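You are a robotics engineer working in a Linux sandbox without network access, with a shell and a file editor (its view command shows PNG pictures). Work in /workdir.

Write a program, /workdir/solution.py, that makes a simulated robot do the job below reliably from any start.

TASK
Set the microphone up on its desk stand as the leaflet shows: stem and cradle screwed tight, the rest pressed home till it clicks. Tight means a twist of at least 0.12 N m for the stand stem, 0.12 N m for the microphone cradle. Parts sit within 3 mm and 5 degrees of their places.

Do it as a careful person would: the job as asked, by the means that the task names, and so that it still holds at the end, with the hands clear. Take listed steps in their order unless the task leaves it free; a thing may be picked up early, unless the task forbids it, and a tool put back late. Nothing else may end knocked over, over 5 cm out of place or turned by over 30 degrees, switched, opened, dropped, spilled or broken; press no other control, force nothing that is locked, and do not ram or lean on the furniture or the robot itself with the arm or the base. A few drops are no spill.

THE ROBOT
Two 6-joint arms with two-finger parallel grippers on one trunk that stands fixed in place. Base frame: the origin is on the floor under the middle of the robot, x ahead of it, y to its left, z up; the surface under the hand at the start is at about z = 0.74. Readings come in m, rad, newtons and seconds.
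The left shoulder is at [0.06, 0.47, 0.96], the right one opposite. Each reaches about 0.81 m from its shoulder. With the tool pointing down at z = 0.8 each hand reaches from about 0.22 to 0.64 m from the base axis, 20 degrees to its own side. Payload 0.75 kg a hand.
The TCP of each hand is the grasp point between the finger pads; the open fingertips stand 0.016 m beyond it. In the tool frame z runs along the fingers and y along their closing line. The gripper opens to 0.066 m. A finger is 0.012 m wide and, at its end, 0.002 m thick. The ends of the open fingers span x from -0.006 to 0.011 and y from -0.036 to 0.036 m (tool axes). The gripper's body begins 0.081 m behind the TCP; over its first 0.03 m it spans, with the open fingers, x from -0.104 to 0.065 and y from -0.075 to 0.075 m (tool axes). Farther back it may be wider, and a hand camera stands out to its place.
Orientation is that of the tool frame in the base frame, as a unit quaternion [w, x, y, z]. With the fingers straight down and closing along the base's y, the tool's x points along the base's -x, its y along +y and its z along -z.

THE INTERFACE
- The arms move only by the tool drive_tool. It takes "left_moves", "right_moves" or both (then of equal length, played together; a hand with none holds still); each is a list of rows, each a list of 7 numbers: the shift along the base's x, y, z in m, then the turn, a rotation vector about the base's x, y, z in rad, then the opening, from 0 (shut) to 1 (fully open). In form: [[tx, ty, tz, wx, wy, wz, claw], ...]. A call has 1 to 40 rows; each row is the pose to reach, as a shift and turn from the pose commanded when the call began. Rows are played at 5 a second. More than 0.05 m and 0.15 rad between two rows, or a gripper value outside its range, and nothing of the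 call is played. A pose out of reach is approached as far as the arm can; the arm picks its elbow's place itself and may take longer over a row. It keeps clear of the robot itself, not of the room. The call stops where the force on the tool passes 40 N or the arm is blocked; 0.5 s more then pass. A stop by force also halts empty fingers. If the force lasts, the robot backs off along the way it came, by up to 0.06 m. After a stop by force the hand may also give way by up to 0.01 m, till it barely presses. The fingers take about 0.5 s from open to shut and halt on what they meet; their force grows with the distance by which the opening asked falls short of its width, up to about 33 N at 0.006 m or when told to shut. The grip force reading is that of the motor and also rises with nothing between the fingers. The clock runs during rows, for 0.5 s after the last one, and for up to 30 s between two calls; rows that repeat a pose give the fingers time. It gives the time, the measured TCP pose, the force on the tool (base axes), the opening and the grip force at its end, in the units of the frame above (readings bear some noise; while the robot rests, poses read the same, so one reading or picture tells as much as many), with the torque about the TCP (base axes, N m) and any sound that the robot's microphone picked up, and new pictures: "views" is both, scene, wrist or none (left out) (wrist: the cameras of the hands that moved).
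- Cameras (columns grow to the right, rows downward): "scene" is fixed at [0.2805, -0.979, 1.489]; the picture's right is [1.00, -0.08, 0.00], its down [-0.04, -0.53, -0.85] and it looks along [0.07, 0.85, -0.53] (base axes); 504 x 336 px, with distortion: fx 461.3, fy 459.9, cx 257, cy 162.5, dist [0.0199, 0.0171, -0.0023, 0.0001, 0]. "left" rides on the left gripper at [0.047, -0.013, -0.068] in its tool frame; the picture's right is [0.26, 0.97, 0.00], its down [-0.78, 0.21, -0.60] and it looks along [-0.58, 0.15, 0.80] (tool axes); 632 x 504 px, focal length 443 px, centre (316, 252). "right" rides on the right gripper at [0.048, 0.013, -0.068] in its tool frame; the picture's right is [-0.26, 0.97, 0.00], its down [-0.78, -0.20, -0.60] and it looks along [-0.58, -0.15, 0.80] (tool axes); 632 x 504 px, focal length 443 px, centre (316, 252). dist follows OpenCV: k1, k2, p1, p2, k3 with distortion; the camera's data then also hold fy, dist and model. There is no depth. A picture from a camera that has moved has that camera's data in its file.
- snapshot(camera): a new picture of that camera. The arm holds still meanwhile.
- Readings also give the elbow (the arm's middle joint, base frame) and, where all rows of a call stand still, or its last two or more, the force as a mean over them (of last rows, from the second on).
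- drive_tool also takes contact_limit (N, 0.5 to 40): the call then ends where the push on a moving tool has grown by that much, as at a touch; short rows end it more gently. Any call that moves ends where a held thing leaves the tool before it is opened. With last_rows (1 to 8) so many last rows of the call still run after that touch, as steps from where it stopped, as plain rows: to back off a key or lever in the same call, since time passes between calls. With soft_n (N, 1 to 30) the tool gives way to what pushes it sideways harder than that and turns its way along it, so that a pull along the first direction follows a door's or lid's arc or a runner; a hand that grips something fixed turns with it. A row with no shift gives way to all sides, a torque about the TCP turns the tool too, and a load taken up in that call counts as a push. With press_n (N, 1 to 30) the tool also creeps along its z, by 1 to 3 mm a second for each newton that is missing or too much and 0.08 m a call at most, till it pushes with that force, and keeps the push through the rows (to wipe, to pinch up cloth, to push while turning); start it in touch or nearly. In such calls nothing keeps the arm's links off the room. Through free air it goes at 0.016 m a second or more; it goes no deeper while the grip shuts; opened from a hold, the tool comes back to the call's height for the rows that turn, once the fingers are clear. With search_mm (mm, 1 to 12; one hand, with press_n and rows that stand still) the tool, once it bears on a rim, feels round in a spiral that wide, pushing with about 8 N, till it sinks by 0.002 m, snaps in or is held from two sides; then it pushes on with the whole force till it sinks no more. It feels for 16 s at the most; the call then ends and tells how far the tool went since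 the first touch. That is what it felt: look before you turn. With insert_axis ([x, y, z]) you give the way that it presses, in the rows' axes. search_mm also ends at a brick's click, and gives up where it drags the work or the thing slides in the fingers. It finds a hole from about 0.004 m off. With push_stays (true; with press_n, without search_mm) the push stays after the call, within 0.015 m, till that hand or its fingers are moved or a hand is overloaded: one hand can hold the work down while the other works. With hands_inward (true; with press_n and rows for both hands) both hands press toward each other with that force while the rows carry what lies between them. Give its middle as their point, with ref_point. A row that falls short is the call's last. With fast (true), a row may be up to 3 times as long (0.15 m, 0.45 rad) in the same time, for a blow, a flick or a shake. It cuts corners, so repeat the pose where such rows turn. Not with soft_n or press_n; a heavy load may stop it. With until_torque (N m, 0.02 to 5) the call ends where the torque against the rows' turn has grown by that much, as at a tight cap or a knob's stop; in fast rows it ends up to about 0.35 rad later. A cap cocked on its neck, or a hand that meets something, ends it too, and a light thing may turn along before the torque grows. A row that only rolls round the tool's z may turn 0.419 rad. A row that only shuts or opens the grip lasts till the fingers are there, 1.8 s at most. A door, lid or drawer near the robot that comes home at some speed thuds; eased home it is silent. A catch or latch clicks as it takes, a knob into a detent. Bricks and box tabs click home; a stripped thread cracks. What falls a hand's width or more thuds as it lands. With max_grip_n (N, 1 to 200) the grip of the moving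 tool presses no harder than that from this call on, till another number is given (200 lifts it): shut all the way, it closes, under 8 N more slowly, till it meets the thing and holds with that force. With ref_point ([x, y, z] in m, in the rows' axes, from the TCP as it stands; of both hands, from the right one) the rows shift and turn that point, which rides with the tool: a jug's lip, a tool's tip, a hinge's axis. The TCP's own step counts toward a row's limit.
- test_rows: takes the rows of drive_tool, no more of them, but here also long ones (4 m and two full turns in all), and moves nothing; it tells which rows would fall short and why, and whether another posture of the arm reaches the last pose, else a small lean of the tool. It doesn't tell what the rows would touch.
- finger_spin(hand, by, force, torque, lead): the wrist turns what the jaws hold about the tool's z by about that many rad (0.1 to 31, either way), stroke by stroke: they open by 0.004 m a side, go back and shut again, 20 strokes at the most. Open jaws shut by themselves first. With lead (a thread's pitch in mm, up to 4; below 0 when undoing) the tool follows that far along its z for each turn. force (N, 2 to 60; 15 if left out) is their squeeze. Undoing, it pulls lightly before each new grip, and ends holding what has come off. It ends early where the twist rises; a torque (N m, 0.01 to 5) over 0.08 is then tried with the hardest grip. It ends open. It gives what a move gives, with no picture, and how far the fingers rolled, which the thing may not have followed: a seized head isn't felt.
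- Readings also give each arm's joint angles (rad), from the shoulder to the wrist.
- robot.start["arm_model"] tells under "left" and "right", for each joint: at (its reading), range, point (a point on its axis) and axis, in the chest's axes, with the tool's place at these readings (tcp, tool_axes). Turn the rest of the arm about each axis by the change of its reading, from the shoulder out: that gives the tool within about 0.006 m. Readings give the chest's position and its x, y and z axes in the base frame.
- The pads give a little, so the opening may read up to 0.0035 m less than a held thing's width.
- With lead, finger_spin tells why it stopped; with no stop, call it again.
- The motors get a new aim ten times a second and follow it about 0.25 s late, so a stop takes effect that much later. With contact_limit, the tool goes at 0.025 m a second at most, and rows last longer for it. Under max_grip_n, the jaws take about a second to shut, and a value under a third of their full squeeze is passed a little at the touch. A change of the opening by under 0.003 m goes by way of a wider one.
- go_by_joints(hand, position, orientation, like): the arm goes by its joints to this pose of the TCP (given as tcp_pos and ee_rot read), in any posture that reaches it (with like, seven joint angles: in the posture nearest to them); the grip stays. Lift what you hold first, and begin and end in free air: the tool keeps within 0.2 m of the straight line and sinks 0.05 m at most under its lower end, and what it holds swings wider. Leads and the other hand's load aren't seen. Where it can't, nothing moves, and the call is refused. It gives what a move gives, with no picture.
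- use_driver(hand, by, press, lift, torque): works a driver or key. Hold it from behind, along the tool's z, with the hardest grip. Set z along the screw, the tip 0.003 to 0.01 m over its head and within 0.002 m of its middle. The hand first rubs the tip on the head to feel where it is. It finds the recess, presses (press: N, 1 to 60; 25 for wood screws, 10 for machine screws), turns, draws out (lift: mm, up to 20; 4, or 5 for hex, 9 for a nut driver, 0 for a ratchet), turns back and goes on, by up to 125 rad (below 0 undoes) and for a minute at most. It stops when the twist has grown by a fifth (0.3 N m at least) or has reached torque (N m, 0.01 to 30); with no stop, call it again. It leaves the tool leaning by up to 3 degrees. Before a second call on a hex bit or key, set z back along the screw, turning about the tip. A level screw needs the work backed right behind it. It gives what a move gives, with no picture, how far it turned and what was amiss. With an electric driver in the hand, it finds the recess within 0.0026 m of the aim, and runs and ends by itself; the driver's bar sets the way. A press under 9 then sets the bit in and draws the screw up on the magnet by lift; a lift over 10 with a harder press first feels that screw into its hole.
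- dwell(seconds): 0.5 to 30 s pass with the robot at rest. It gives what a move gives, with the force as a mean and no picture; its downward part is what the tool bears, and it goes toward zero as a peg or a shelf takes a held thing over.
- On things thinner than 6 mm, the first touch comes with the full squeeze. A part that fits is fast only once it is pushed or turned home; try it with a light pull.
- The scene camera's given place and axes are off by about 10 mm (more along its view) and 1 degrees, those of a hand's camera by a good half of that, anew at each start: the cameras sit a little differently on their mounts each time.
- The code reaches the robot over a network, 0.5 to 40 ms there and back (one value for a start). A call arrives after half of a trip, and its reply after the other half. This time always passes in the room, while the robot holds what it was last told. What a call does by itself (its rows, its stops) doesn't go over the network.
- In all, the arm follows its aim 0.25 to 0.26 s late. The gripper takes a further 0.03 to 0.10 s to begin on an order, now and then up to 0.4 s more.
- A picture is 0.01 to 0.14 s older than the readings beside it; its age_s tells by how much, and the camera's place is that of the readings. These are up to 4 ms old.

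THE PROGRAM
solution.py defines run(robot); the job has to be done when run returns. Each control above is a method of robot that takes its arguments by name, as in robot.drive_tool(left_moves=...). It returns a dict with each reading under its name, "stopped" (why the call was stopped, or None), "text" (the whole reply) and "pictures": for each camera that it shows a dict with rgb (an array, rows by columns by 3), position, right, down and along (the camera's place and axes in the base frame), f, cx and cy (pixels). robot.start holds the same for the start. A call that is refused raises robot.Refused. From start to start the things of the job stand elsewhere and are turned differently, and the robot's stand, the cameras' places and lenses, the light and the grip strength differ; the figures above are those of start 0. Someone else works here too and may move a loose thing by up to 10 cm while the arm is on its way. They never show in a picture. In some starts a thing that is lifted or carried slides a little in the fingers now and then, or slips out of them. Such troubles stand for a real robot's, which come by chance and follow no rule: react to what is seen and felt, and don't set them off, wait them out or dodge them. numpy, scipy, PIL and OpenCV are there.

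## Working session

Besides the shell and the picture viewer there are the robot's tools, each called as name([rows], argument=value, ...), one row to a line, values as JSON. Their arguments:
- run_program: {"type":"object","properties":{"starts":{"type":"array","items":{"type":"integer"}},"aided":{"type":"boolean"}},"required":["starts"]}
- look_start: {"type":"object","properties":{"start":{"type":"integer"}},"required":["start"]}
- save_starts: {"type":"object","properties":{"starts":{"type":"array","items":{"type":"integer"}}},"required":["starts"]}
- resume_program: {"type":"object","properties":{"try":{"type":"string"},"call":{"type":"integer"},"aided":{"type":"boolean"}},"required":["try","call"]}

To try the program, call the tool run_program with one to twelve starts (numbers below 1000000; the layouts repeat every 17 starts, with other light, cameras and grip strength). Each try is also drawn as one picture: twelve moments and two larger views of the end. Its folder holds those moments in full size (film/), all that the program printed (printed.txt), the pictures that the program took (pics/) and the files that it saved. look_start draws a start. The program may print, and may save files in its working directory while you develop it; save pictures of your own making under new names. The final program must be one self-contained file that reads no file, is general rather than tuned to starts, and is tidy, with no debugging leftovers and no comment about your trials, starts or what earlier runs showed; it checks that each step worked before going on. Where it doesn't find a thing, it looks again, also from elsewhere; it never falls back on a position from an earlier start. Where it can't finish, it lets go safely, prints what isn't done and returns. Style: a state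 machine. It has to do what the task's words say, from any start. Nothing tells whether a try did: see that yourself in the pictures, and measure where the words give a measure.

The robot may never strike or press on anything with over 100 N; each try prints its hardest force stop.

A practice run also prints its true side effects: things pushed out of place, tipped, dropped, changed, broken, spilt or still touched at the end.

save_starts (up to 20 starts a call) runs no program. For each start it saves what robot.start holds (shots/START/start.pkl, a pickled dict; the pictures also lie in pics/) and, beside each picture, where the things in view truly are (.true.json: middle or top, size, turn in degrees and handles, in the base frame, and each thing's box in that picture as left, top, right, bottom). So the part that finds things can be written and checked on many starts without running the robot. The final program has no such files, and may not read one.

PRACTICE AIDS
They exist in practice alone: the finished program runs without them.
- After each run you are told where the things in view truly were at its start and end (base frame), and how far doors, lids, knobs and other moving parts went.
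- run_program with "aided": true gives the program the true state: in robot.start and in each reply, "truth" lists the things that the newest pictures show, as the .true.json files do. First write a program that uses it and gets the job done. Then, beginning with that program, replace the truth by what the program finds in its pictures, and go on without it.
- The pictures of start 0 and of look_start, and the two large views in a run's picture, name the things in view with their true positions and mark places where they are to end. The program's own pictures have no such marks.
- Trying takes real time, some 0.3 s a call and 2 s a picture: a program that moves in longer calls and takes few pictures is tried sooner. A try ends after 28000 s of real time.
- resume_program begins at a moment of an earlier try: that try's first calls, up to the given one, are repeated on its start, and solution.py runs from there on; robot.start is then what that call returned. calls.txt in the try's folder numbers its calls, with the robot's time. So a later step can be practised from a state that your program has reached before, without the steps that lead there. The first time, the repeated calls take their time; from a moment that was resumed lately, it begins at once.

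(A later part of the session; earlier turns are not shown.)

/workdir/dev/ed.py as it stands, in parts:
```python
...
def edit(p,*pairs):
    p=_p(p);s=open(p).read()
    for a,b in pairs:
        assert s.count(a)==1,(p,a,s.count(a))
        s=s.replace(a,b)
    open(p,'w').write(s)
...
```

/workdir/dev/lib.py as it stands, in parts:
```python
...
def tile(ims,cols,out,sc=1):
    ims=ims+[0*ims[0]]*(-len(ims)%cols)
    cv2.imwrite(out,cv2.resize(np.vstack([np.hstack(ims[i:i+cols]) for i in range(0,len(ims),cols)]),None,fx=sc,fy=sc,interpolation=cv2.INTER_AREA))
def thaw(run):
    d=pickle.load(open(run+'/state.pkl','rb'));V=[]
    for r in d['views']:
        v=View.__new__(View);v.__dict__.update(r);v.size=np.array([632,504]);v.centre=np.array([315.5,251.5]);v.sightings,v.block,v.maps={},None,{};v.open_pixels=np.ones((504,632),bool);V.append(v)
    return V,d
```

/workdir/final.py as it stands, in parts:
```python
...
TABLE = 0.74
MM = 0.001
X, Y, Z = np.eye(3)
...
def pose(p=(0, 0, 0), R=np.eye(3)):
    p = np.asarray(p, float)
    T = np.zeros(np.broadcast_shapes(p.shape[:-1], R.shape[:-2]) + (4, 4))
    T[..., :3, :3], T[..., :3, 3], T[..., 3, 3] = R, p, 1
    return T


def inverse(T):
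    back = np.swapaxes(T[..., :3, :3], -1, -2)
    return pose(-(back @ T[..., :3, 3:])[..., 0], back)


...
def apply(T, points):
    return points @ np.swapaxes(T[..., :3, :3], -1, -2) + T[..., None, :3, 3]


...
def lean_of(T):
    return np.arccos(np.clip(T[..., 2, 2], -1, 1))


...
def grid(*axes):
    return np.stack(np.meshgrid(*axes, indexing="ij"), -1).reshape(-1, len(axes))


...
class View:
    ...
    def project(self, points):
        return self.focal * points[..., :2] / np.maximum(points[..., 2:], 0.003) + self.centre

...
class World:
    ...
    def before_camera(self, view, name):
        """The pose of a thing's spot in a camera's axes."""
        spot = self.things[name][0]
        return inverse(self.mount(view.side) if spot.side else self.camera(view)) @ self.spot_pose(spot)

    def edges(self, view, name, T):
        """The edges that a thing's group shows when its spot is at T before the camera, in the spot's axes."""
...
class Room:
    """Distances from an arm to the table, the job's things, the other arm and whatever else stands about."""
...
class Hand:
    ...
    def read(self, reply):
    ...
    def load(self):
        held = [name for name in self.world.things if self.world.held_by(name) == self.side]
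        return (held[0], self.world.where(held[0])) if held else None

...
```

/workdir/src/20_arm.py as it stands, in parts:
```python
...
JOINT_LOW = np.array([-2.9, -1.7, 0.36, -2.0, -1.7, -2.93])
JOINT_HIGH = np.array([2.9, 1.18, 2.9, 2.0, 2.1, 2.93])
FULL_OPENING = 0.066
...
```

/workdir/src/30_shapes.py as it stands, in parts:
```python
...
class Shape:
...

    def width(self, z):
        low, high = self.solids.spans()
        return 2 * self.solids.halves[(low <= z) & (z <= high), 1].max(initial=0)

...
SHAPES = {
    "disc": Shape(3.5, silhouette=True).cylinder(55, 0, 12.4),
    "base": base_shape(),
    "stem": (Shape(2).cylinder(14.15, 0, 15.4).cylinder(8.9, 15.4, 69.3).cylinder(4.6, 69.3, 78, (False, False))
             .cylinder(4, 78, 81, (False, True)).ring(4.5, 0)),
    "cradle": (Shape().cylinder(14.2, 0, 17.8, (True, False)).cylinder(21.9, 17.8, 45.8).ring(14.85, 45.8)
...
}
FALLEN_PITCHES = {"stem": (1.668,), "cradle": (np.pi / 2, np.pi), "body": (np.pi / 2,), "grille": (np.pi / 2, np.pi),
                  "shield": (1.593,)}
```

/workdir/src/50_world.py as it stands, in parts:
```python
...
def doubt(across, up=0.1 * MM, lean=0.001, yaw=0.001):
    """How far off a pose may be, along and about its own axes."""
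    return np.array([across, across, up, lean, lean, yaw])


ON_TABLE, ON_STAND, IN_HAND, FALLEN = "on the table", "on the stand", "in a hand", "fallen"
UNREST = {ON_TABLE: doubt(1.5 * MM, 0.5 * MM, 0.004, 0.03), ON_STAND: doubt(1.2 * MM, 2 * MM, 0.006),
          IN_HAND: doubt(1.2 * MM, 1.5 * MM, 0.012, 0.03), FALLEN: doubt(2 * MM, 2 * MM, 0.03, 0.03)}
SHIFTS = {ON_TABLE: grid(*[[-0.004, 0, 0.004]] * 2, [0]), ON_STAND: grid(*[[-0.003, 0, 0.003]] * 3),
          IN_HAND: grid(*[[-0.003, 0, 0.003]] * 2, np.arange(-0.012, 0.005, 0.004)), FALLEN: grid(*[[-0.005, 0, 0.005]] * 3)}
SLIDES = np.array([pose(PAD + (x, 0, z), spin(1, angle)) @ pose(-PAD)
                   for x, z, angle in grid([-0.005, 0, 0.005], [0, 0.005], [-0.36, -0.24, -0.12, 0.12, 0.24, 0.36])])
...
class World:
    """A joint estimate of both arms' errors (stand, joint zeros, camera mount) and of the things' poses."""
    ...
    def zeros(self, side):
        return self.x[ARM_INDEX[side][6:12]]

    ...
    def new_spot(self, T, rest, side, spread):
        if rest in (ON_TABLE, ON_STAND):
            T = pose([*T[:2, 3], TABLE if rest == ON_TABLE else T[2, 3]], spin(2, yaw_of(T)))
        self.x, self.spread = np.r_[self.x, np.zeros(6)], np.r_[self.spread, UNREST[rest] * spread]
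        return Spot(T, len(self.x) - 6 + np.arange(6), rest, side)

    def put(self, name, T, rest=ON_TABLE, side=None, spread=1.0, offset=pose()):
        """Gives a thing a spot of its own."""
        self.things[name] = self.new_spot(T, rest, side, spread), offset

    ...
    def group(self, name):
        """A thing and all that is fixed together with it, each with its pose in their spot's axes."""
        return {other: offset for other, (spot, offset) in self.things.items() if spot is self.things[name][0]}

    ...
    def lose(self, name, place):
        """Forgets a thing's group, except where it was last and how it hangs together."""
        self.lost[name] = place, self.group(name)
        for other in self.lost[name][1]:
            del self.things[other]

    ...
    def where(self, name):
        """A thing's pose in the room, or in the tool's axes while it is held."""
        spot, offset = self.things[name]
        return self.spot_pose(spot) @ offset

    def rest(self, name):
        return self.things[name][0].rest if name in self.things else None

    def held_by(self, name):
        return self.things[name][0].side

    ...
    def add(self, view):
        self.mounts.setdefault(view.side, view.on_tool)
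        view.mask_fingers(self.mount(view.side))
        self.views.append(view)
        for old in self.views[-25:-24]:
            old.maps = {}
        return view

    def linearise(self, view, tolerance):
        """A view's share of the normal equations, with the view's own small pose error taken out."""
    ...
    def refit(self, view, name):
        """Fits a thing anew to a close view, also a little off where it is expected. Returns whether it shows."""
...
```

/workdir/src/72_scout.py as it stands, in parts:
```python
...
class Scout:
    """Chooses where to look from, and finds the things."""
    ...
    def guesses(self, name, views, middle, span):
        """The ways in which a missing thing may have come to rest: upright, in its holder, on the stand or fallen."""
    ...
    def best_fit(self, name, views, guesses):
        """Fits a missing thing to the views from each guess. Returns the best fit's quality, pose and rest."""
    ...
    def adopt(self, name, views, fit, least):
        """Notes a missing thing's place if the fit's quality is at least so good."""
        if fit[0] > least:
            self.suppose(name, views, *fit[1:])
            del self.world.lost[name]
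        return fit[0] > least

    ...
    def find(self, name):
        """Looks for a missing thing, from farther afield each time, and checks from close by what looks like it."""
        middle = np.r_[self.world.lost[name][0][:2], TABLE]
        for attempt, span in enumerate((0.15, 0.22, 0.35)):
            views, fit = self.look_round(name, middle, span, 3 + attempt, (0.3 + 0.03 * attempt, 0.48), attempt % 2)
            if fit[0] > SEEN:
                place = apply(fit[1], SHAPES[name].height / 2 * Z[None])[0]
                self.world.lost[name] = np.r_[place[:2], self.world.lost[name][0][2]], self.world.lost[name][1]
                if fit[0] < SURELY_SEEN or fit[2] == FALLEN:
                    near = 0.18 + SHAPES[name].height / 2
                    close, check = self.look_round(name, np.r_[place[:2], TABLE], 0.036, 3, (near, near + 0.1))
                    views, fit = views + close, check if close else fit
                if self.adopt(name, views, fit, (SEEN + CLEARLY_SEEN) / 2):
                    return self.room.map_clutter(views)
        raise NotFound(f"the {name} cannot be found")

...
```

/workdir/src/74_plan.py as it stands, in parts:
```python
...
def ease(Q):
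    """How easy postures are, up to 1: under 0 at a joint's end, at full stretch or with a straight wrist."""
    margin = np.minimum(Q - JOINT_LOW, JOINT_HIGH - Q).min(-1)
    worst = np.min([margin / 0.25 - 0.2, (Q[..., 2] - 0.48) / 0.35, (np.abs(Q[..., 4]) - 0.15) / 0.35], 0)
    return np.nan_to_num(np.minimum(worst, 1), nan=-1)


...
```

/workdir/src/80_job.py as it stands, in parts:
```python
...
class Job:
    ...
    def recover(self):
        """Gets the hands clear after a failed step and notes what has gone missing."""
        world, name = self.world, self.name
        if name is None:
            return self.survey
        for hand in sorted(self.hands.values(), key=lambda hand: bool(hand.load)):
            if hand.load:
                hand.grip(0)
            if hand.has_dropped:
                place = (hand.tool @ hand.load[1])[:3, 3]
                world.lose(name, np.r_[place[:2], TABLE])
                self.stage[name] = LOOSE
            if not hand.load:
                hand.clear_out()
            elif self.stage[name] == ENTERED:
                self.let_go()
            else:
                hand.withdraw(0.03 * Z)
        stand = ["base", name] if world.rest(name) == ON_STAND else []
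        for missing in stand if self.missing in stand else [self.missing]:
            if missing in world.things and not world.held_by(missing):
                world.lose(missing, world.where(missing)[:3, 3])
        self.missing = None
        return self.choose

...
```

```bash
cd /workdir; ls runs/041*; for s in 2 12; do echo "--- $s"; cut -c1-190 runs/041_start$s/log.txt | head -120; done
```

```text
runs/041_start12:
calls.txt
film
film.png
log.txt
ov
pics
printed.txt
solution.py
state.pkl

runs/041_start2:
calls.txt
film
film.png
log.txt
ov
pics
printed.txt
solution.py
state.pkl

runs/041_start9:
calls.txt
film
film.png
log.txt
ov
pics
printed.txt
solution.py
state.pkl
--- 2
q2 1.17 every row is in reach
q2 1.19 every row is in reach
q2 1.205 every row is in reach
q2 1.215 every row is in reach
== 0 t0 survey None None
  shows shield 14 0.56 [0.441 0.205 0.74 ] 0.0
  shows cradle 14 0.49 [0.309 0.059 0.74 ] 0.0
  shows grille 14 0.51 [ 0.362 -0.081  0.74 ] 0.0
  shows body 14 0.45 [0.383 0.072 0.74 ] 0.0
  shows stem 14 0.48 [0.599 0.163 0.74 ] 0.0
== 33 t62 pick stem None
  v18 c36 l stem q0.35/185 d[-0.1  0.4  0.2][0.  0.1 0. ]
  v19 c39 l stem q0.32/182 d[-0.2  0.   0.3][0. 0. 0.]
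     grip w0.0168
  v20 c42 l stem q0.40/168 d[0.1 0.3 0.6][-0.3 -0.1  0. ]
     grip w0.0000
  DROPPED stem [0.585, 0.177, 0.78] 0 0.0
== 46 t95 recover stem left
     grip w0.0000
== 51 t103 find stem left
  shows stem 3 0.44 [0.588 0.179 0.74 ] 0.0
  shows stem 3 0.21 [0.711 0.133 0.758] 95.0
  shows stem 3 0.23 [0.698 0.046 0.761] 108.0
  shows stem 3 0.34 [0.587 0.179 0.74 ] 0.0
== 65 t136 pick stem left
  v27 c68 l stem q0.38/184 d[0.  0.3 0.2][0.  0.1 0. ]
  v28 c71 l stem q0.28/182 d[0.  0.3 0.4][ 0.  -0.1  0. ]
     grip w0.0168
  v29 c74 l stem q0.41/168 d[-0.1 -0.2  0. ][-0.1  0.2  0. ]
== 74 t150 enter stem left
  v30 c76 l base q0.63/76 d[-1.  -0.   0.6][ 0.  -0.1  0.3]
  v31 c78 l stem q0.40/168 d[0.1 0.2 0.1][ 0.1 -0.2  0. ] base q0.59/113 d[ 0.1 -0.3 -0.1][ 0.   0.  -0.1] off[-0.1  1.2 27.6] l0.6 T[0.491, 0.08, 0.829] 1
  v32 c80 l stem q0.42/169 d[-0.1 -0.   0. ][-0.1  0.   0. ] base q0.65/97 d[-0.2 -0.1  0.1][0.  0.  0.1] off[-0.5  0.3 13.1] l0.1 T[0.491, 0.081, 0.814] 0
     follow F0.2 Fz 2.2 off[-1.1 -0.5  8.9]
     follow F0.2 Fz 6.2 off[-0.3 -0.2  5.2]
     follow F0.2 Fz 7.6 off[-0.4 -0.1  5.1]
     follow F2.2 Fz 11.1 off[-0.4 -0.1  5.1]
  v33 c85 l stem q0.42/169 d[-0.1 -0.1  0.1][-0.2  0.1  0. ] base q0.62/85 d[ 0.1  0.2 -0.1][0. 0. 0.] off[-0.4 -0.4  5.2] l0.2 T[0.49, 0.08, 0.807] 0
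== 85 t163 start_thread stem left
     follow F4 Fz 5.5 off[-0.8 -0.8  5.1]
== 89 t169 screw stem left
  v34 c93 l stem q0.42/182 d[-0.2 -0.2 -0. ][ 0.  -0.2  0. ]
     roll 0.00 q6 -1.70 tw 0.047 Fz 2.2
  v35 c97 l stem q0.41/160 d[-0.3 -0.   0.1][0.1 0.1 0. ] base q0.78/42 d[ 0.1 -0.7 -0.1][0. 0. 0.] off[-0.1  0.   5.3] l0.2 T[0.49, 0.08, 0.807] 0
     grip w0.0268
     roll 2.90 q6 1.19 tw 0.079 Fz 7.0
  v36 c107 l stem q0.41/147 d[ 0.1  0.1 -0.4][0.1 0.1 0. ] base q0.73/47 d[-0.1  0.2  0.1][0. 0. 0.] off[-0.1 -0.   4.7] l0.1 T[0.49, 0.08, 0.806] 0
     grip w0.0272
     roll 2.90 q6 1.20 tw 0.015 Fz 8.6
  v37 c115 l stem q0.35/141 d[-0.6 -0.5 -0. ][-0.3 -0.1  0. ] base q0.76/43 d[-0.3 -0.6 -0.2][ 0.   0.  -0.2] off[ 0.4 -0.1  4.8] l0.2 T[0.49, 0.081, 0.805] 0
     grip w0.0268
     roll 2.90 q6 1.20 tw 0.020 Fz 11.0
  v38 c125 l stem q0.40/161 d[ 0.   0.6 -1.6][0.2 0.  0. ] base q0.80/41 d[-0.   0.1  0.1][0. 0. 0.] off[-0.1  0.   3.2] l0.2 T[0.49, 0.08, 0.805] 0
     grip w0.0268
     roll 2.90 q6 1.19 tw 0.057 Fz 10.4
  v39 c133 l stem q0.34/157 d[-0.2  0.1 -1. ][-0.4 -0.1  0. ] base q0.77/46 d[-0.2 -0.2 -0.2][0. 0. 0.] off[-0.   0.1  2.4] l0.5 T[0.49, 0.081, 0.804] 0
     grip w0.0272
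     roll 2.90 q6 1.19 tw 0.058 Fz 8.7
  v40 c142 l stem q0.35/162 d[ 0.1 -0.  -0.5][0. 0. 0.] base q0.79/42 d[0.  0.  0.1][0. 0. 0.] off[0.  0.1 1.7] l0.5 T[0.489, 0.081, 0.803] 0
     grip w0.0266
     roll 2.90 q6 1.20 tw 0.053 Fz 6.7
  v41 c150 l stem q0.36/144 d[ 0.  -0.4  0.2][0.2 0.2 0. ] base q0.69/49 d[-0.   0.2 -0.1][0.  0.  0.4] off[ 0.4 -0.2  2.1] l0.2 T[0.489, 0.081, 0.803] 0
     grip w0.0272
     roll 2.90 q6 1.20 tw 0.050 Fz 7.5
  v42 c160 l stem q0.39/162 d[ 0.4  0.2 -1.6][0.3 0.  0. ] base q0.79/43 d[0.4 0.2 0. ][ 0.  -0.1  0. ] off[-0.   0.1  0.5] l0.2 T[0.49, 0.08, 0.802] 0
     grip w0.0270
     roll 2.90 q6 1.20 tw 0.048 Fz 11.5
  v43 c168 l stem q0.39/162 d[ 0.2 -0.1 -1. ][0. 0. 0.] base q0.80/41 d[ 0.2  0.2 -0.2][0. 0. 0.] off[-0.   0.  -0.3] l0.1 T[0.49, 0.08, 0.801] 0
     grip w0.0272
  ! 172 stopped in row 15 (left hand): the torque grew by the amount asked; the commanded pose is now the measured one None
     roll 2.90 q6 -0.27 tw -0.157 Fz 0.0
     roll 0.05 q6 -0.25 tw 0.159 Fz 4.2
     roll 0.05 q6 -0.21 tw 0.218 Fz 6.1
     roll 0.05 q6 -0.16 tw 0.149 Fz 3.9
     roll 0.05 q6 -0.11 tw 0.219 Fz 6.2
     roll 0.05 q6 -0.06 tw 0.219 Fz 4.8
     roll 0.05 q6 -0.01 tw 0.229 Fz 6.0
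     roll 0.05 q6 0.03 tw 0.289 Fz 6.2
     roll 0.05 q6 0.10 tw 0.190 Fz 5.1
     roll 0.05 q6 0.14 tw 0.240 Fz 6.5
     roll 0.05 q6 0.20 tw 0.150 Fz 7.4
     roll 0.05 q6 0.27 tw -0.069 Fz 8.7
     roll 0.05 q6 0.32 tw -0.018 Fz 9.4
  v44 c189 l stem q0.42/183 d[-0.3  0.2 -0.4][-0.1  0.   0. ] base q0.79/44 d[-0.2 -0.1  0.2][0. 0. 0.] off[-0.1  0.  -0.8] l0.1 T[0.49, 0.08, 0.801] 0
     grip w0.0268
  ! 200 stopped in row 4 (left hand): the torque grew by the amount asked; the commanded pose is now the measured one None
     roll 2.90 q6 -1.47 tw -0.212 Fz 4.0
     roll 0.05 q6 -1.48 tw 0.182 Fz 4.0
     roll 0.05 q6 -1.44 tw 0.279 Fz 8.0
     roll 0.05 q6 -1.39 tw 0.348 Fz 8.2
     roll 0.05 q6 -1.33 tw 0.280 Fz 4.1
     roll 0.05 q6 -1.27 tw 0.150 Fz 7.8
     roll 0.05 q6 -1.27 tw 0.581 Fz 8.4
== 211 t374 check stem left
  v45 c216 l base q0.58/193 d[ 0.4  0.9 -0.5][ 0.   0.  -0.4] stem q0.37/188 d[0.2 0.5 0.6][0. 0. 0.] off[-0.9 -0.5  0.4] l0.1 T[0.49, 0.081, 0.801] 0
  shows stem 2 0.41 [0.492 0.082 0.76 ] 0.0
  shows shield 2 0.53 [0.442 0.203 0.74 ] 0.0
  shows grille 2 0.48 [ 0.363 -0.082  0.74 ] 0.0
== 216 t386 pick cradle left
  v47 c220 l cradle q0.47/212 d[0.4 0.5 0.4][0.  0.1 0. ]
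  v48 c223 l cradle q0.40/209 d[-0.3  0.4  0.2][0. 0. 0.]
     grip w0.0426
  v49 c226 l cradle q0.39/190 d[ 0.3 -0.7  0.3][-0.2  0.1  0. ]
     grip w0.0000
  DROPPED cradle [0.337, 0.047, 0.763] 63 0.0
== 230 t404 recover cradle left
     grip w0.0000
== 235 t411 find cradle left
  shows cradle 3 0.28 [0.319 0.056 0.76 ] 90.0
  shows cradle 3 0.2 [0.376 0.028 0.761] 88.0
  shows cradle 4 0.24 [0.343 0.073 0.749] 57.0
  shows cradle 4 0.23 [0.318 0.033 0.765] 91.0
  shows cradle 4 0.46 [0.32  0.054 0.752] 63.0
  shows cradle 4 0.2 [0.355 0.041 0.785] 160.0
  shows cradle 4 0.21 [0.355 0.039 0.786] 159.0
  TROUBLE the cradle cannot be found
== 276 t510 recover cradle left
== 280 t532 find cradle left
  shows cradle 3 0.2 [0.352 0.045 0.74 ] 0.0
  shows cradle 3 0.25 [0.375 0.028 0.766] 90.0
--- 12
q2 1.17 every row is in reach
q2 1.19 every row is in reach
q2 1.205 every row is in reach
q2 1.215 every row is in reach
== 0 t0 survey None None
  shows shield 14 0.57 [0.445 0.215 0.74 ] 0.0
  shows cradle 14 0.52 [ 0.556 -0.053  0.74 ] 0.0
  shows grille 14 0.59 [0.285 0.143 0.74 ] 0.0
  shows body 14 0.46 [0.477 0.143 0.74 ] 0.0
  shows stem 14 0.5 [0.308 0.058 0.74 ] 0.0
== 33 t64 pick stem None
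  v18 c36 l stem q0.36/184 d[-0.1 -0.4  0.8][0.1 0.2 0. ]
  v19 c39 l stem q0.25/182 d[ 0.1  0.  -0.3][ 0.1 -0.3  0. ]
     grip w0.0169
  v20 c42 l stem q0.29/147 d[0.7 0.6 0.9][-0.2  0.   0. ]
     grip w0.0000
  DROPPED stem [0.351, 0.029, 0.752] 95 0.0
== 46 t98 recover stem left
     grip w0.0000
== 51 t105 find stem left
  shows stem 3 0.51 [0.31  0.055 0.756] 96.0
  shows stem 3 0.32 [0.384 0.008 0.754] 92.0
  shows stem 3 0.23 [ 0.436 -0.034  0.753] 97.0
  shows stem 3 0.38 [0.31  0.054 0.755] 95.0
== 64 t136 pick stem left
  v27 c68 r stem q0.30/142 d[11.2  0.3 -4. ][0.7 3.6 0. ]
  ! 71 stopped in row 3 (right hand): the force on the tool passed its limit at 45 N (the readings are from after the stop); the commanded pose is now the measured one None
  TROUBLE the right hand was stopped: stopped in row 3 (right hand): the force on the tool passed its limit at 45 N (the readings are from after the stop); the commanded pose is now the meas
== 71 t154 recover stem left
== 75 t160 pick stem left
  TROUBLE no hand can take up the stem
== 75 t160 recover stem left
== 79 t166 pick stem left
  TROUBLE no hand can take up the stem
== 79 t166 recover stem left
== 82 t170 pick stem left
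  TROUBLE no hand can take up the stem
== 82 t170 recover stem left
== 84 t172 pick stem left
  TROUBLE no hand can take up the stem
== 84 t172 recover stem left
== 86 t174 pick stem left
  TROUBLE no hand can take up the stem
== 86 t174 recover stem left
== 88 t176 pick stem left
  TROUBLE no hand can take up the stem
== 88 t176 recover stem left
== 90 t178 pick stem left
  TROUBLE no hand can take up the stem
== 90 t178 recover stem left
== 92 t180 pick stem left
  TROUBLE no hand can take up the stem
== 92 t180 recover stem left
== 94 t182 pick stem left
  TROUBLE no hand can take up the stem
== 94 t182 recover stem left
== 96 t184 pick stem left
  TROUBLE no hand can take up the stem
== 96 t184 recover stem left
== 98 t186 pick stem left
  TROUBLE no hand can take up the stem
== 98 t186 recover stem left
== 100 t188 finish stem left
```

```bash
cd /workdir; sed -n '120,200p' runs/041_start2/log.txt | cut -c1-150 | grep -v roll | head -60; echo; grep -n "roll 0.05\|torque grew\|==.*check" runs/041_start9/log.txt | cut -c1-60 | head -50; python mont.py /tmp/m.png 2 0.8 0 runs/041_start12/ov/027.jpg; cat mont.py
```

```text
  shows cradle 3 0.25 [0.375 0.028 0.766] 90.0
  shows cradle 3 0.21 [0.413 0.041 0.762] 91.0
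  shows cradle 3 0.22 [0.35  0.042 0.789] 175.0
  shows cradle 3 0.28 [0.346 0.018 0.75 ] 92.0
  shows cradle 4 0.21 [0.348 0.08  0.754] 68.0
  shows cradle 4 0.21 [0.319 0.037 0.761] 90.0
  shows cradle 4 0.25 [0.342 0.072 0.756] 67.0
  shows cradle 5 0.25 [0.526 0.371 0.786] 166.0
  TROUBLE the cradle cannot be found
== 327 t666 recover cradle left
== 331 t675 find cradle left
  TROUBLE the cradle cannot be found
== 359 t752 recover cradle left
== 363 t776 finish cradle left

67:  ! 167 stopped in row 22 (right hand): the torque grew b
69:     roll 0.05 q6 1.83 tw 0.186 Fz 7.6
70:     roll 0.05 q6 1.88 tw 0.185 Fz 8.3
71:     roll 0.05 q6 1.92 tw 0.233 Fz 7.1
72:     roll 0.05 q6 1.98 tw 0.242 Fz 8.2
73:     roll 0.05 q6 2.03 tw 0.210 Fz 6.5
74:     roll 0.05 q6 2.06 tw 0.358 Fz 6.1
75:     roll 0.05 q6 2.12 tw 0.291 Fz 6.1
76:     roll 0.05 q6 2.18 tw 0.261 Fz 6.9
77:     roll 0.05 q6 2.24 tw 0.179 Fz 6.9
78:     roll 0.05 q6 2.28 tw 0.189 Fz 4.7
79:     roll 0.05 q6 2.34 tw 0.158 Fz 6.9
80:     roll 0.05 q6 2.40 tw 0.090 Fz 6.7
81:     roll 0.05 q6 2.46 tw 0.111 Fz 6.6
82:     roll 0.05 q6 2.50 tw 0.064 Fz 7.5
83:     roll 0.05 q6 2.56 tw 0.062 Fz 6.7
86:  ! 198 stopped in row 4 (right hand): the torque grew by
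88:     roll 0.05 q6 0.08 tw 0.139 Fz 5.5
89:     roll 0.05 q6 0.12 tw 0.208 Fz 6.0
90:     roll 0.05 q6 0.18 tw 0.134 Fz 4.1
91:     roll 0.05 q6 0.22 tw 0.154 Fz 4.9
92:     roll 0.05 q6 0.28 tw 0.181 Fz 7.3
93:     roll 0.05 q6 0.34 tw 0.055 Fz 6.9
94:     roll 0.05 q6 0.37 tw 0.304 Fz 6.9
95:     roll 0.05 q6 0.45 tw -0.006 Fz 7.0
96:     roll 0.05 q6 0.50 tw 0.038 Fz 4.8
97:     roll 0.05 q6 0.54 tw 0.107 Fz 5.8
98:     roll 0.05 q6 0.58 tw 0.179 Fz 10.9
101:  ! 220 stopped in row 4 (right hand): the torque grew b
103:     roll 0.05 q6 0.05 tw 0.214 Fz 5.9
104:     roll 0.05 q6 0.10 tw 0.245 Fz 7.4
105:     roll 0.05 q6 0.15 tw 0.285 Fz 5.2
106:     roll 0.05 q6 0.20 tw 0.236 Fz 6.5
107:     roll 0.05 q6 0.26 tw 0.260 Fz 6.9
108:     roll 0.05 q6 0.31 tw 0.217 Fz 6.4
109:     roll 0.05 q6 0.37 tw 0.192 Fz 6.8
110:     roll 0.05 q6 0.43 tw 0.085 Fz 6.8
111:     roll 0.05 q6 0.46 tw 0.208 Fz 8.4
112:== 234 t400 check stem right
174:  ! 377 stopped in row 13 (right hand): the torque grew 
176:     roll 0.05 q6 0.97 tw 0.189 Fz 8.0
177:     roll 0.05 q6 1.02 tw 0.208 Fz 5.9
178:     roll 0.05 q6 1.06 tw 0.216 Fz 5.2
179:     roll 0.05 q6 1.11 tw 0.255 Fz 5.4
180:     roll 0.05 q6 1.16 tw 0.286 Fz 5.9
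181:     roll 0.05 q6 1.21 tw 0.286 Fz 5.7
182:     roll 0.05 q6 1.24 tw 0.460 Fz 5.1
184:== 389 t654 check cradle right
227:== 456 t758 check body right
285:== 535 t892 check grille right
import sys
from PIL import Image, ImageDraw
def mont(files,out,cols=3,scale=1.0,rot=0):
    ims=[Image.open(f).convert('RGB') for f in files]
    if rot: ims=[i.rotate(rot) for i in ims]
    w=int(max(i.width for i in ims)*scale);h=int(max(i.height for i in ims)*scale)
    rows=(len(ims)+cols-1)//cols
    W=Image.new('RGB',(w*cols,h*rows))
    for k,(i,f) in enumerate(zip(ims,files)):
        i=i.resize((int(i.width*scale),int(i.height*scale)),Image.LANCZOS)
        ImageDraw.Draw(i).text((3,3),'/'.join(f.split('/')[-3:]),fill=(0,255,0))
        W.paste(i,(w*(k%cols),h*(k//cols)))
    W.save(out)
if __name__=='__main__':
    mont(sys.argv[5:],sys.argv[1],int(sys.argv[2]),float(sys.argv[3]),int(sys.argv[4]))
```

View /workdir/runs/041_start12/ov/027.jpg

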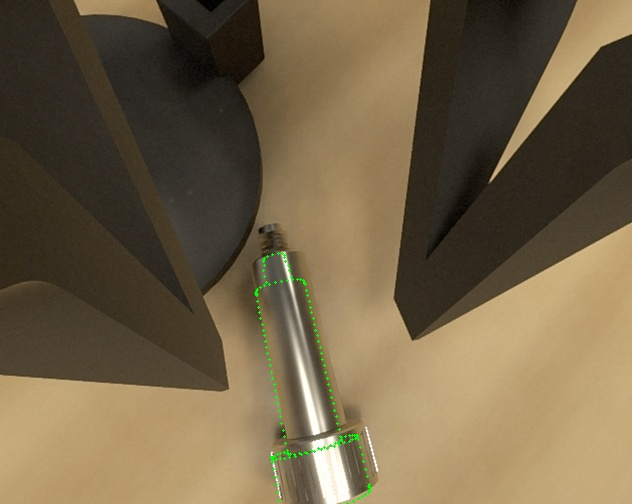

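```bash
cd /workdir; grep -h DROPPED runs/041_*/log.txt runs/040_*/log.txt | cut -c1-70 | sort | head -70; grep -n "offset=" src/*.py; python - <<'E'
import pickle,glob
s=pickle.load(open(sorted(glob.glob('shots/*/start.pkl'))[0],'rb'))
for j in s['arm_model']['left']['joints'] if 'joints' in s['arm_model']['left'] else s['arm_model']['left']: print(j if not isinstance(j,dict) else j.get('range'))
E
cat dev/ed.py; cat dev/z3.py
```

```text
  DROPPED body [0.653, -0.222, 0.755] 90 0.0
  DROPPED cradle [0.329, -0.182, 0.763] 0 0.0
  DROPPED cradle [0.337, 0.047, 0.763] 63 0.0
  DROPPED grille [0.572, -0.226, 0.759] 90 0.0
  DROPPED shield [0.525, -0.006, 0.878] 1 0.0055
  DROPPED stem [0.351, 0.029, 0.752] 95 0.0
  DROPPED stem [0.369, 0.005, 0.78] 0 0.0
  DROPPED stem [0.585, 0.177, 0.78] 0 0.0
src/50_world.py:72:    def put(self, name, T, rest=ON_TABLE, side=None, spread=1.0, offset=pose()):
at
range
point
axis
slides
tcp
tool_axes
def _p(p): return p if p[0]=='/' else '/workdir/'+(p if '/' in p else 'src/'+p)
def edit(p,*pairs):
    p=_p(p);s=open(p).read()
    for a,b in pairs:
        assert s.count(a)==1,(p,a,s.count(a))
        s=s.replace(a,b)
    open(p,'w').write(s)
def between(p,a,b):
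    s=open(_p(p)).read();i=s.index(a);return s[i:s.index(b,i) if b else None]
def swap(p,a,b,new): edit(p,(between(p,a,b),new))
exec(open('/workdir/dev/lib.py').read())
ims=[]
def case(run,i):
    V,d=thaw(run);w=World();w.x=i['x'].copy();w.mounts=d['mounts'];name=i['name']
    w.spread=np.ones(36)*1e-4
    x0=w.x.copy()
    def solve(tolerance=60.):
        c=np.r_[x0,np.zeros(len(w.x)-36)]
        H,g=np.diag(w.spread**-2),-(w.x-c)/w.spread**2
        for view in w.views:
            if not view.block or np.abs(w.x[view.block[0]]-view.block[3]).max()>.001: view.block=w.linearise(view,tolerance)
            index,block,pull,at=view.block;H[np.ix_(index,index)]+=block;g[index]+=pull-block@(w.x[index]-at)
        w.x=w.x+np.linalg.solve(H,g)
    w.solve=solve
    for n,T in i['things'].items(): w.put(n,T)
    views=[w.add(V[k]) for k in i['views']];sc=Scout(w,Room(w),{});w.lost[name]=i['place'],{name:pose()}
    sh=w.shows;out=[]
    def shows(v,n):
        r=sh(v,n);T=w.where(n);out.append('%.2f@%.0f'%(r or 0,np.degrees(lean_of(T))));return r
    w.shows=shows;t=time.time()
    ok=sc.locate(name,views,sc.guesses(name,views,(SPAN,SPAN)));s=''
    if ok:
        T=w.where(name);c=apply(T,Z[None]*(SHAPES[name].height/2+.004*(name=='shield')))[0];s='err %s tilt %.0f/%s'%(((c-i['truth']['centre'])*1e3).round(0),np.degrees(lean_of(T)),i['truth'].get('tilt'))
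    print(run[-10:],name,*out,s,'%.1fs'%(time.time()-t),flush=True)
    if ok:
        for v in views:
            u=v.project(apply(inverse(w.camera(v)),c[None]))[0];R=130 if name=='shield' else 65
            im=draw(w,v,[name],1,False);ims.append(cv2.resize(cv2.getRectSubPix(im,(2*R,2*R),tuple(map(float,u)))[::-1,::-1],(260,260),interpolation=cv2.INTER_CUBIC))
SPAN=float(sys.argv[2]) if len(sys.argv)>2 else .16
for run in sorted(glob.glob('/workdir/runs/%s_*'%sys.argv[1])):
    for i in pickle.load(open(run+'/drops.pkl','rb')): case(run,i)
tile(ims,6,'/tmp/a.jpg')
```

```bash
cd /workdir; cat dev/lib.py dev/mock.py; cat dev/fake.py dev/fall.py
```

```text
import glob,pickle,time,sys,json
exec(''.join(open(f).read()+'\n' for f in sorted(glob.glob('/workdir/src/[0-7]*.py'))))
np.set_printoptions(precision=4, suppress=True, linewidth=170)
NAMES={'stand stem':'stem','microphone body':'body','mesh grille':'grille','microphone cradle':'cradle','stand base':'base','shield holder':'holder','pop shield':'shield'}
def fused(side,r):
    q=np.delete(r[side+'_joint angles'],2)*JOINT_SIGN[side];T=chain(side,q)[0];W=np.array([3.]*3+[1.]*3)
    e=np.r_[r[side+'_tcp_pos']-T[:3,3],unrot(from_quaternion(r[side+'_ee_rot'])@T[:3,:3].T)];J=jacobian(side,q)*W[:,None]
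    return q+np.linalg.solve(J.T@J+np.eye(6),J.T@(W*e))
def load(run):
    V=[]
    for r in pickle.load(open(run+'/log.pkl','rb')):
        for c,p in (r.get('pictures') or {}).items():
            if c=='scene': continue
            st=r.get('_last',r);v=View(c,p,fused(c,st),st[c+'_gripper_width']);v.truth=r.get('truth');V.append(v)
    return V
def true_poses(things):
    P={}
    for t in things:
        n=NAMES.get(t['name'])
        if not n: continue
        R=rot([0,0,np.radians(t['yaw'])]);p=np.array([*t['centre'][:2],0.74])
        if n=='base': p-=R@[0.008,0,0]
        P[n]=pose(p,R)
    return P
def shot_truth(s):
    P={}
    for f in glob.glob('/workdir/shots/%d/pics/*.true.json'%(s%17)):
        j=json.load(open(f));P.update(true_poses(j if isinstance(j,list) else j['things']))
    return P
def draw(w,v,names=None,sc=1,up=True):
    im=cv2.resize((255*(v.rgb[...,::-1]/255.)**.7).astype(np.uint8),None,fx=sc,fy=sc,interpolation=cv2.INTER_CUBIC);m=w.mount(v.side)
    for n in names or w.things:
        if w.held_by(n) not in(None,v.side): continue
        T=w.before_camera(v,n);eye=inverse(T)[:3,3];p,t,k=SHAPES[n].outline(eye);h=SHAPES[n].solids.hides(eye,p)|fingers_hide(v.width,m[:3,3],apply(m@T,p))
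        for u in v.project(apply(T,p[~h])):
            if (abs(u)<2000).all(): cv2.circle(im,tuple(((u+.5)*sc).astype(int).tolist()),0 if sc<2 else 1,(0,255,0),-1)
    return np.ascontiguousarray(im[::-1,::-1]) if up else im
def tile(ims,cols,out,sc=1):
    ims=ims+[0*ims[0]]*(-len(ims)%cols)
    cv2.imwrite(out,cv2.resize(np.vstack([np.hstack(ims[i:i+cols]) for i in range(0,len(ims),cols)]),None,fx=sc,fy=sc,interpolation=cv2.INTER_AREA))
def thaw(run):
    d=pickle.load(open(run+'/state.pkl','rb'));V=[]
    for r in d['views']:
        v=View.__new__(View);v.__dict__.update(r);v.size=np.array([632,504]);v.centre=np.array([315.5,251.5]);v.sightings,v.block,v.maps={},None,{};v.open_pixels=np.ones((504,632),bool);V.append(v)
    return V,d
exec(open('/workdir/dev/lib.py').read())
exec(open('/workdir/src/80_job.py').read())
def mock(run,call):
    V,d=thaw(run);w=World();w.x=d['x'].copy();w.mounts=d['mounts'];w.views=V[:1];room=Room(w);room.clutter=d['clutter']
    st={}
    for n,k,r in d['log'][:call]: st.update(r)
    class R: start=st
    hands={s:Hand(R,s,w,room) for s in('right','left')}
    return w,room,hands,Scout(w,room,hands),Planner(w,room,hands),d
# kinematic dry run of the state machine: fake.py layouts [seed] ; seed>0 moves things
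exec(open('/workdir/dev/lib.py').read())
exec(open('/workdir/src/80_job.py').read())
V0,D0=thaw('/workdir/runs/036_start11')
import traceback
class FR:
    class Refused(Exception): pass
    start=pickle.load(open('/workdir/shots/0/start.pkl','rb'))
def dry(layout,seed=0,hook=None,verbose=False):
    job=Job(FR());w=job.world;room=job.room;P=shot_truth(layout);rng=np.random.default_rng(seed*100+layout);notes=[];stat=dict(rows=0,minfree=1,where='')
    for n in('base','holder','stem','cradle','body','grille'): w.put(n,P[n])
    w.fix('shield','holder',pose())
    if seed:
        for n in rng.choice(['base','holder','stem','cradle','body','grille'],2,replace=False):
            for _ in range(100):
                a=rng.uniform(0,7);T=shifted(w.where(n),rng.uniform(.04,.1)*np.array([np.cos(a),np.sin(a),0]))
                if w.solids(w.group(n)).distance(T[None,:3,3]+.01*Z)[0]>(.09 if n=='base' else .05) and .26<T[0,3]<(.52 if n=='base' else .64): w.renew(n,T);notes.append('moved %s %s'%(n,T[:2,3].round(2)));break
    c=CLUTTER_CORNER+CLUTTER_STEP*grid(*map(np.arange,CLUTTER_CELLS));taken=((c[:,0]>.72)&(c[:,2]<TABLE+.18)).reshape(CLUTTER_CELLS)
    room.clutter=(ndimage.distance_transform_edt(~taken)-ndimage.distance_transform_edt(taken))*CLUTTER_STEP
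    turned_={'a':0}
    def patch(h):
        def follow(Q,push=0,hold=0,**k):
            Q=np.array(Q);assert np.isfinite(Q).all()
            if not within_range(Q).all(): notes.append('RANGE %s %s %s'%(stat['state'],job.name,Q[~within_range(Q)][0].round(2)))
            t=[job.name,'base','table']+([job.part.partner,'holder'] if job.name else [])
            free=room.clearance(h.side,Q[within_range(Q)],h.width,h.load,t,room.other_arm(h.side) if stat['state']!='hand_over' else Solids())
            if len(free) and free.min()<stat['minfree']: stat['minfree']=free.min();stat['where']='%s %s %s'%(stat['state'],job.name,[f.name for f in traceback.extract_stack()[-4:-1]])
            h.q=Q[-1];stat['rows']+=len(Q)+hold+2.5
            if h.load and stat['state']=='press' and job.off_seat()[2,3]<.001:
                h.clicked=True;h.q=h.joints(job.aim(0))
            return dict(stopped=None)
        def grip(x):
            h.claw=min(1,x/FULL_OPENING);stat['rows']+=5
            n='base' if stat['state']=='draw_base_near' else job.name;h.width=x or (h.width if h.load else width_in(n,inverse(w.where(n))@h.tool)-.001)
            return dict(stopped=None)
        def roll(a,step,hold=0,**k):
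            h.q=h.q+np.eye(6)[5]*a;stat['rows']+=abs(a)/step+hold+2.5;h.twist=.3
            if k:
                turned_['a']+=a
                if turned_['a']>24:
                    turned_['a']=0;h.q=h.q-np.eye(6)[5]*a/2;w.put(job.name,job.seat(),ON_STAND);return dict(stopped='torque')
            return dict(stopped=None)
        h.follow,h.grip,h.roll,h.view,h.feel_in=follow,grip,roll,lambda:w.views[0],lambda:None
    for h in job.hands.values(): patch(h)
    job.scout.fit=lambda *a:None;w.observe=lambda *a:None;w.shows=lambda *a:1;job.scout.survey=lambda:None
    for n in 'survey find draw_base_near pick hand_over enter start_thread screw press check recover finish put_down give_up'.split():
        if hasattr(job,n):
            def g(n=n,f=getattr(job,n)):
                stat['state']=n
                if verbose: print(n,job.name,job.hand and job.hand.side,file=sys.stderr)
                if n in('draw_base_near','hand_over','put_down','give_up'): notes.append(n+' '+str(job.name))
                if n=='recover': notes.append('TROUBLE %s: %s'%(job.name,OUT.getvalue().strip().split('Trouble:')[-1]))
                if n=='screw': notes.append('stroke %s'%((s:=job.planner.stroke(job.name)) and '%s %.1f'%(s[0].side[0],s[2]-s[1])))
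                if hook: hook(job,n,rng,notes)
                try: return f()
                except Trouble: raise
                except Exception: traceback.print_exc();raise
            setattr(job,n,g)
    import io,contextlib;t=time.time();OUT=io.StringIO()
    with contextlib.redirect_stdout(OUT): job.run()
    print(layout,seed,'OK' if set(job.stage.values())=={CHECKED} else 'FAIL','%.0fs cpu %.0fs'%(stat['rows']/5,time.time()-t),'free %.0f at %s'%(stat['minfree']*1e3,stat['where']),'; '.join(dict.fromkeys(notes)),flush=True)
    return job
if __name__=='__main__':
    for seed in eval(sys.argv[2]) if len(sys.argv)>2 else [0]:
        for L in eval(sys.argv[1]): dry(L,seed,verbose=len(sys.argv)>3)
__name__='x';exec(open('/workdir/dev/fake.py').read())
def hook(job,n,rng,notes):
    w=job.world;done=job.__dict__.setdefault('fell',set())
    if n=='pick' and job.name not in done:
        name=job.name;done.add(name);p=w.where(name)[:3,3];del w.things[name];sh=SHAPES[name]
        for _ in range(300):
            pitch=rng.choice(FALLEN_PITCHES[name],p=[.75,.25] if len(FALLEN_PITCHES[name])>1 else [1]);a=rng.uniform(0,7)
            T=pose(p+rng.uniform(.03,.12)*np.array([np.cos(a),np.sin(a),0]),spin(2,rng.uniform(0,7)))@sh.stance(pitch)
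            b=np.array(LOAD_BALLS[name])*MM;c=apply(T,b[:,:3])
            if (w.solids().distance(c)>b[:,3]).all() and c[:,0].min()>.22 and c[:,0].max()<.68: break
        w.put(name,T,FALLEN);notes.append('|%s %.1f %s'%(name,pitch,T[:2,3].round(2)))
for seed in eval(sys.argv[2]):
    for L in eval(sys.argv[1]): dry(L,seed,hook,len(sys.argv)>3)
```

```bash
cd /workdir; python - <<'E'
exec(open('/workdir/dev/ed.py').read())
edit('50_world.py',
("FALLEN: doubt(2 * MM, 2 * MM, 0.03, 0.03)}","FALLEN: doubt(2 * MM, 0.5 * MM, 0.012, 0.04)}"),
("""          IN_HAND: grid(*[[-0.003, 0, 0.003]] * 2, np.arange(-0.012, 0.005, 0.004)), FALLEN: grid(*[[-0.005, 0, 0.005]] * 3)}""",
"""          IN_HAND: grid(*[[-0.003, 0, 0.003]] * 2, np.arange(-0.012, 0.005, 0.004)),
          FALLEN: grid(*[np.linspace(-0.01, 0.01, 6)] * 2, [0])}"""),
("""    def put(self, name, T, rest=ON_TABLE, side=None, spread=1.0, offset=pose()):
        \"\"\"Gives a thing a spot of its own.\"\"\"
        self.things[name] = self.new_spot(T, rest, side, spread), offset
""","""    def put(self, name, T, rest=ON_TABLE, side=None, spread=1.0):
        \"\"\"Gives a thing a spot of its own. That of a fallen thing is level and at its middle.\"\"\"
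        spot = pose(SHAPES[name].middle(T)) if rest == FALLEN else T
        self.things[name] = self.new_spot(spot, rest, side, spread), inverse(spot) @ T
"""),
("""        self.lost[name] = place, self.group(name)
""","""        group = self.group(name)
        self.lost[name] = place, {other: inverse(group[name]) @ offset for other, offset in group.items()}
"""),
("""        for other in self.lost[name][1]:
            del""","""        for other in group:
            del"""))
edit('30_shapes.py',
("""    def width(self, z):""","""    def middle(self, T):
        return T[..., :3, 3] + self.height / 2 * T[..., :3, 2]

    def width(self, z):"""),
("""FALLEN_PITCHES = {"stem": (1.668,), "cradle": (np.pi / 2, np.pi), "body": (np.pi / 2,), "grille": (np.pi / 2, np.pi),
                  "shield": (1.593,)}""","""FALLEN_PITCHES = {"stem": (1.668,), "cradle": (np.pi / 2, 1.12, np.pi), "body": (np.pi / 2,),
                  "grille": (np.pi / 2, np.pi), "shield": (1.593,)}"""))
edit('72_scout.py',("place = apply(fit[1], SHAPES[name].height / 2 * Z[None])[0]","place = SHAPES[name].middle(fit[1])"))
edit('20_arm.py',("[2.9, 1.18, 2.9,","[2.9, 1.21, 2.9,"))
edit('74_plan.py',("margin / 0.25 - 0.2","margin / 0.25 - 0.1"))
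edit('80_job.py',("""        stand = ["base", name] if world.rest(name) == ON_STAND else []
        for missing in stand if self.missing in stand else [self.missing]:
            if missing in world.things and not world.held_by(missing):
                world.lose(missing, world.where(missing)[:3, 3])
""","""        doubtful = [self.missing]
        if world.rest(name) != ON_STAND:
            doubtful.append(name)
        elif self.missing in ("base", name):
            doubtful = ["base", name]
        for thing in doubtful:
            if thing in world.things and not world.held_by(thing):
                world.lose(thing, world.where(thing)[:3, 3])
"""))
E
python - <<'E'
import pickle,glob
s=pickle.load(open(sorted(glob.glob('/workdir/shots/*/start.pkl'))[0],'rb'))
print(s['arm_model']['left']['range'],s['arm_model']['right']['range'])
E
cat > dev/z7.py <<'E'
exec(open('/workdir/dev/lib.py').read())
def frozen(run):
    V,d=thaw(run);w=World();w.x=d['x'].copy();w.mounts=d['mounts'];w.spread=np.ones(36)*1e-4;x0=w.x.copy()
    def solve(tolerance=60.):
        c=np.r_[x0,np.zeros(len(w.x)-36)]
        H,g=np.diag(w.spread**-2),-(w.x-c)/w.spread**2
        for view in w.views:
            if not view.block or np.abs(w.x[view.block[0]]-view.block[3]).max()>.001: view.block=w.linearise(view,tolerance)
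            index,block,pull,at=view.block;H[np.ix_(index,index)]+=block;g[index]+=pull-block@(w.x[index]-at)
        w.x=w.x+np.linalg.solve(H,g)
    w.solve=solve
    return V,d,w
def refind(run,name,ks,middle,span=.15,skip=()):
    V,d,w=frozen(run)
    for n,T in d['things'].items():
        if n!=name and n not in skip: w.put(n,T,ON_STAND if T[2,3]>.745 else ON_TABLE)
    views=[w.add(V[k]) for k in ks];sc=Scout(w,Room(w),{});middle=np.r_[middle,TABLE];w.lost[name]=middle,{name:pose()}
    sh=w.shows
    def shows(v,n):
        r=sh(v,n);T=w.where(n);print('%.2f@%.0f'%(r or 0,np.degrees(lean_of(T))),end=' ');return r
    w.shows=shows;t=time.time()
    fit=sc.best_fit(name,views,sc.guesses(name,views,middle,(span,span)));sc.adopt(name,views,fit,0)
    print('\n',SHAPES[name].middle(w.where(name)),'%.1fs'%(time.time()-t))
    return V,w
if __name__=='__main__':
    refind('/workdir/runs/041_start2','cradle',[50,51,52],(.31,.06))
    V,w=refind('/workdir/runs/041_start12','stem',[21,22,23],(.31,.06))
    v=w.add(V[27]);print(w.refit(v,'stem'),v.sightings[w.things['stem'][0]].quality,SHAPES['stem'].middle(w.where('stem')))
E
export OMP_NUM_THREADS=1 OPENBLAS_NUM_THREADS=1; python dev/z7.py
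```

```text
[[-3.05433, 3.05433], [-1.81514, 1.22173], [0.0, 0.0], [0.03491, 3.10669], [-3.05433, 3.05433], [-1.8326, 2.19911], [-3.05433, 3.05433]] [[-3.05433, 3.05433], [-1.81514, 1.22173], [0.0, 0.0], [0.03491, 3.10669], [-3.05433, 3.05433], [-1.8326, 2.19911], [-3.05433, 3.05433]]
0.14@0 0.25@90 0.23@89 0.19@90 0.16@90 0.14@91 0.11@90 0.62@63 0.15@64 0.15@64 0.12@64 0.17@64 0.13@64 0.14@176 0.11@176 0.09@167 0.13@178 0.19@161 0.09@175 
 [0.3389 0.0469 0.7617] 8.1s
0.15@0 0.08@0 0.52@96 0.16@96 0.29@96 0.18@96 0.12@95 0.19@96 
 [0.3433 0.0319 0.7527] 4.2s
True 0.2679946344420631 [0.3446 0.0277 0.7527]
```

```bash
cd /workdir; cat >> dev/z7.py <<'E'
    def ov(w,v,names):
        im=(255*(v.rgb[...,::-1]/255.)**.7).astype(np.uint8).copy()
        for n in names:
            T=w.before_camera(v,n)
            for u in v.project(apply(T,w.edges(v,n,T)[0])):
                if (abs(u)<2000).all(): cv2.circle(im,tuple((u+.5).astype(int).tolist()),1,(0,255,0),-1)
        return np.ascontiguousarray(im[::-1,::-1])
    tile([ov(w,V[k],['stem','base']) for k in (21,22,23,27)],2,'/tmp/a.jpg',.9)
E
export OMP_NUM_THREADS=1 OPENBLAS_NUM_THREADS=1; python dev/z7.py | tail -1
```

```text
True 0.2679946344420631 [0.3446 0.0277 0.7527]
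```

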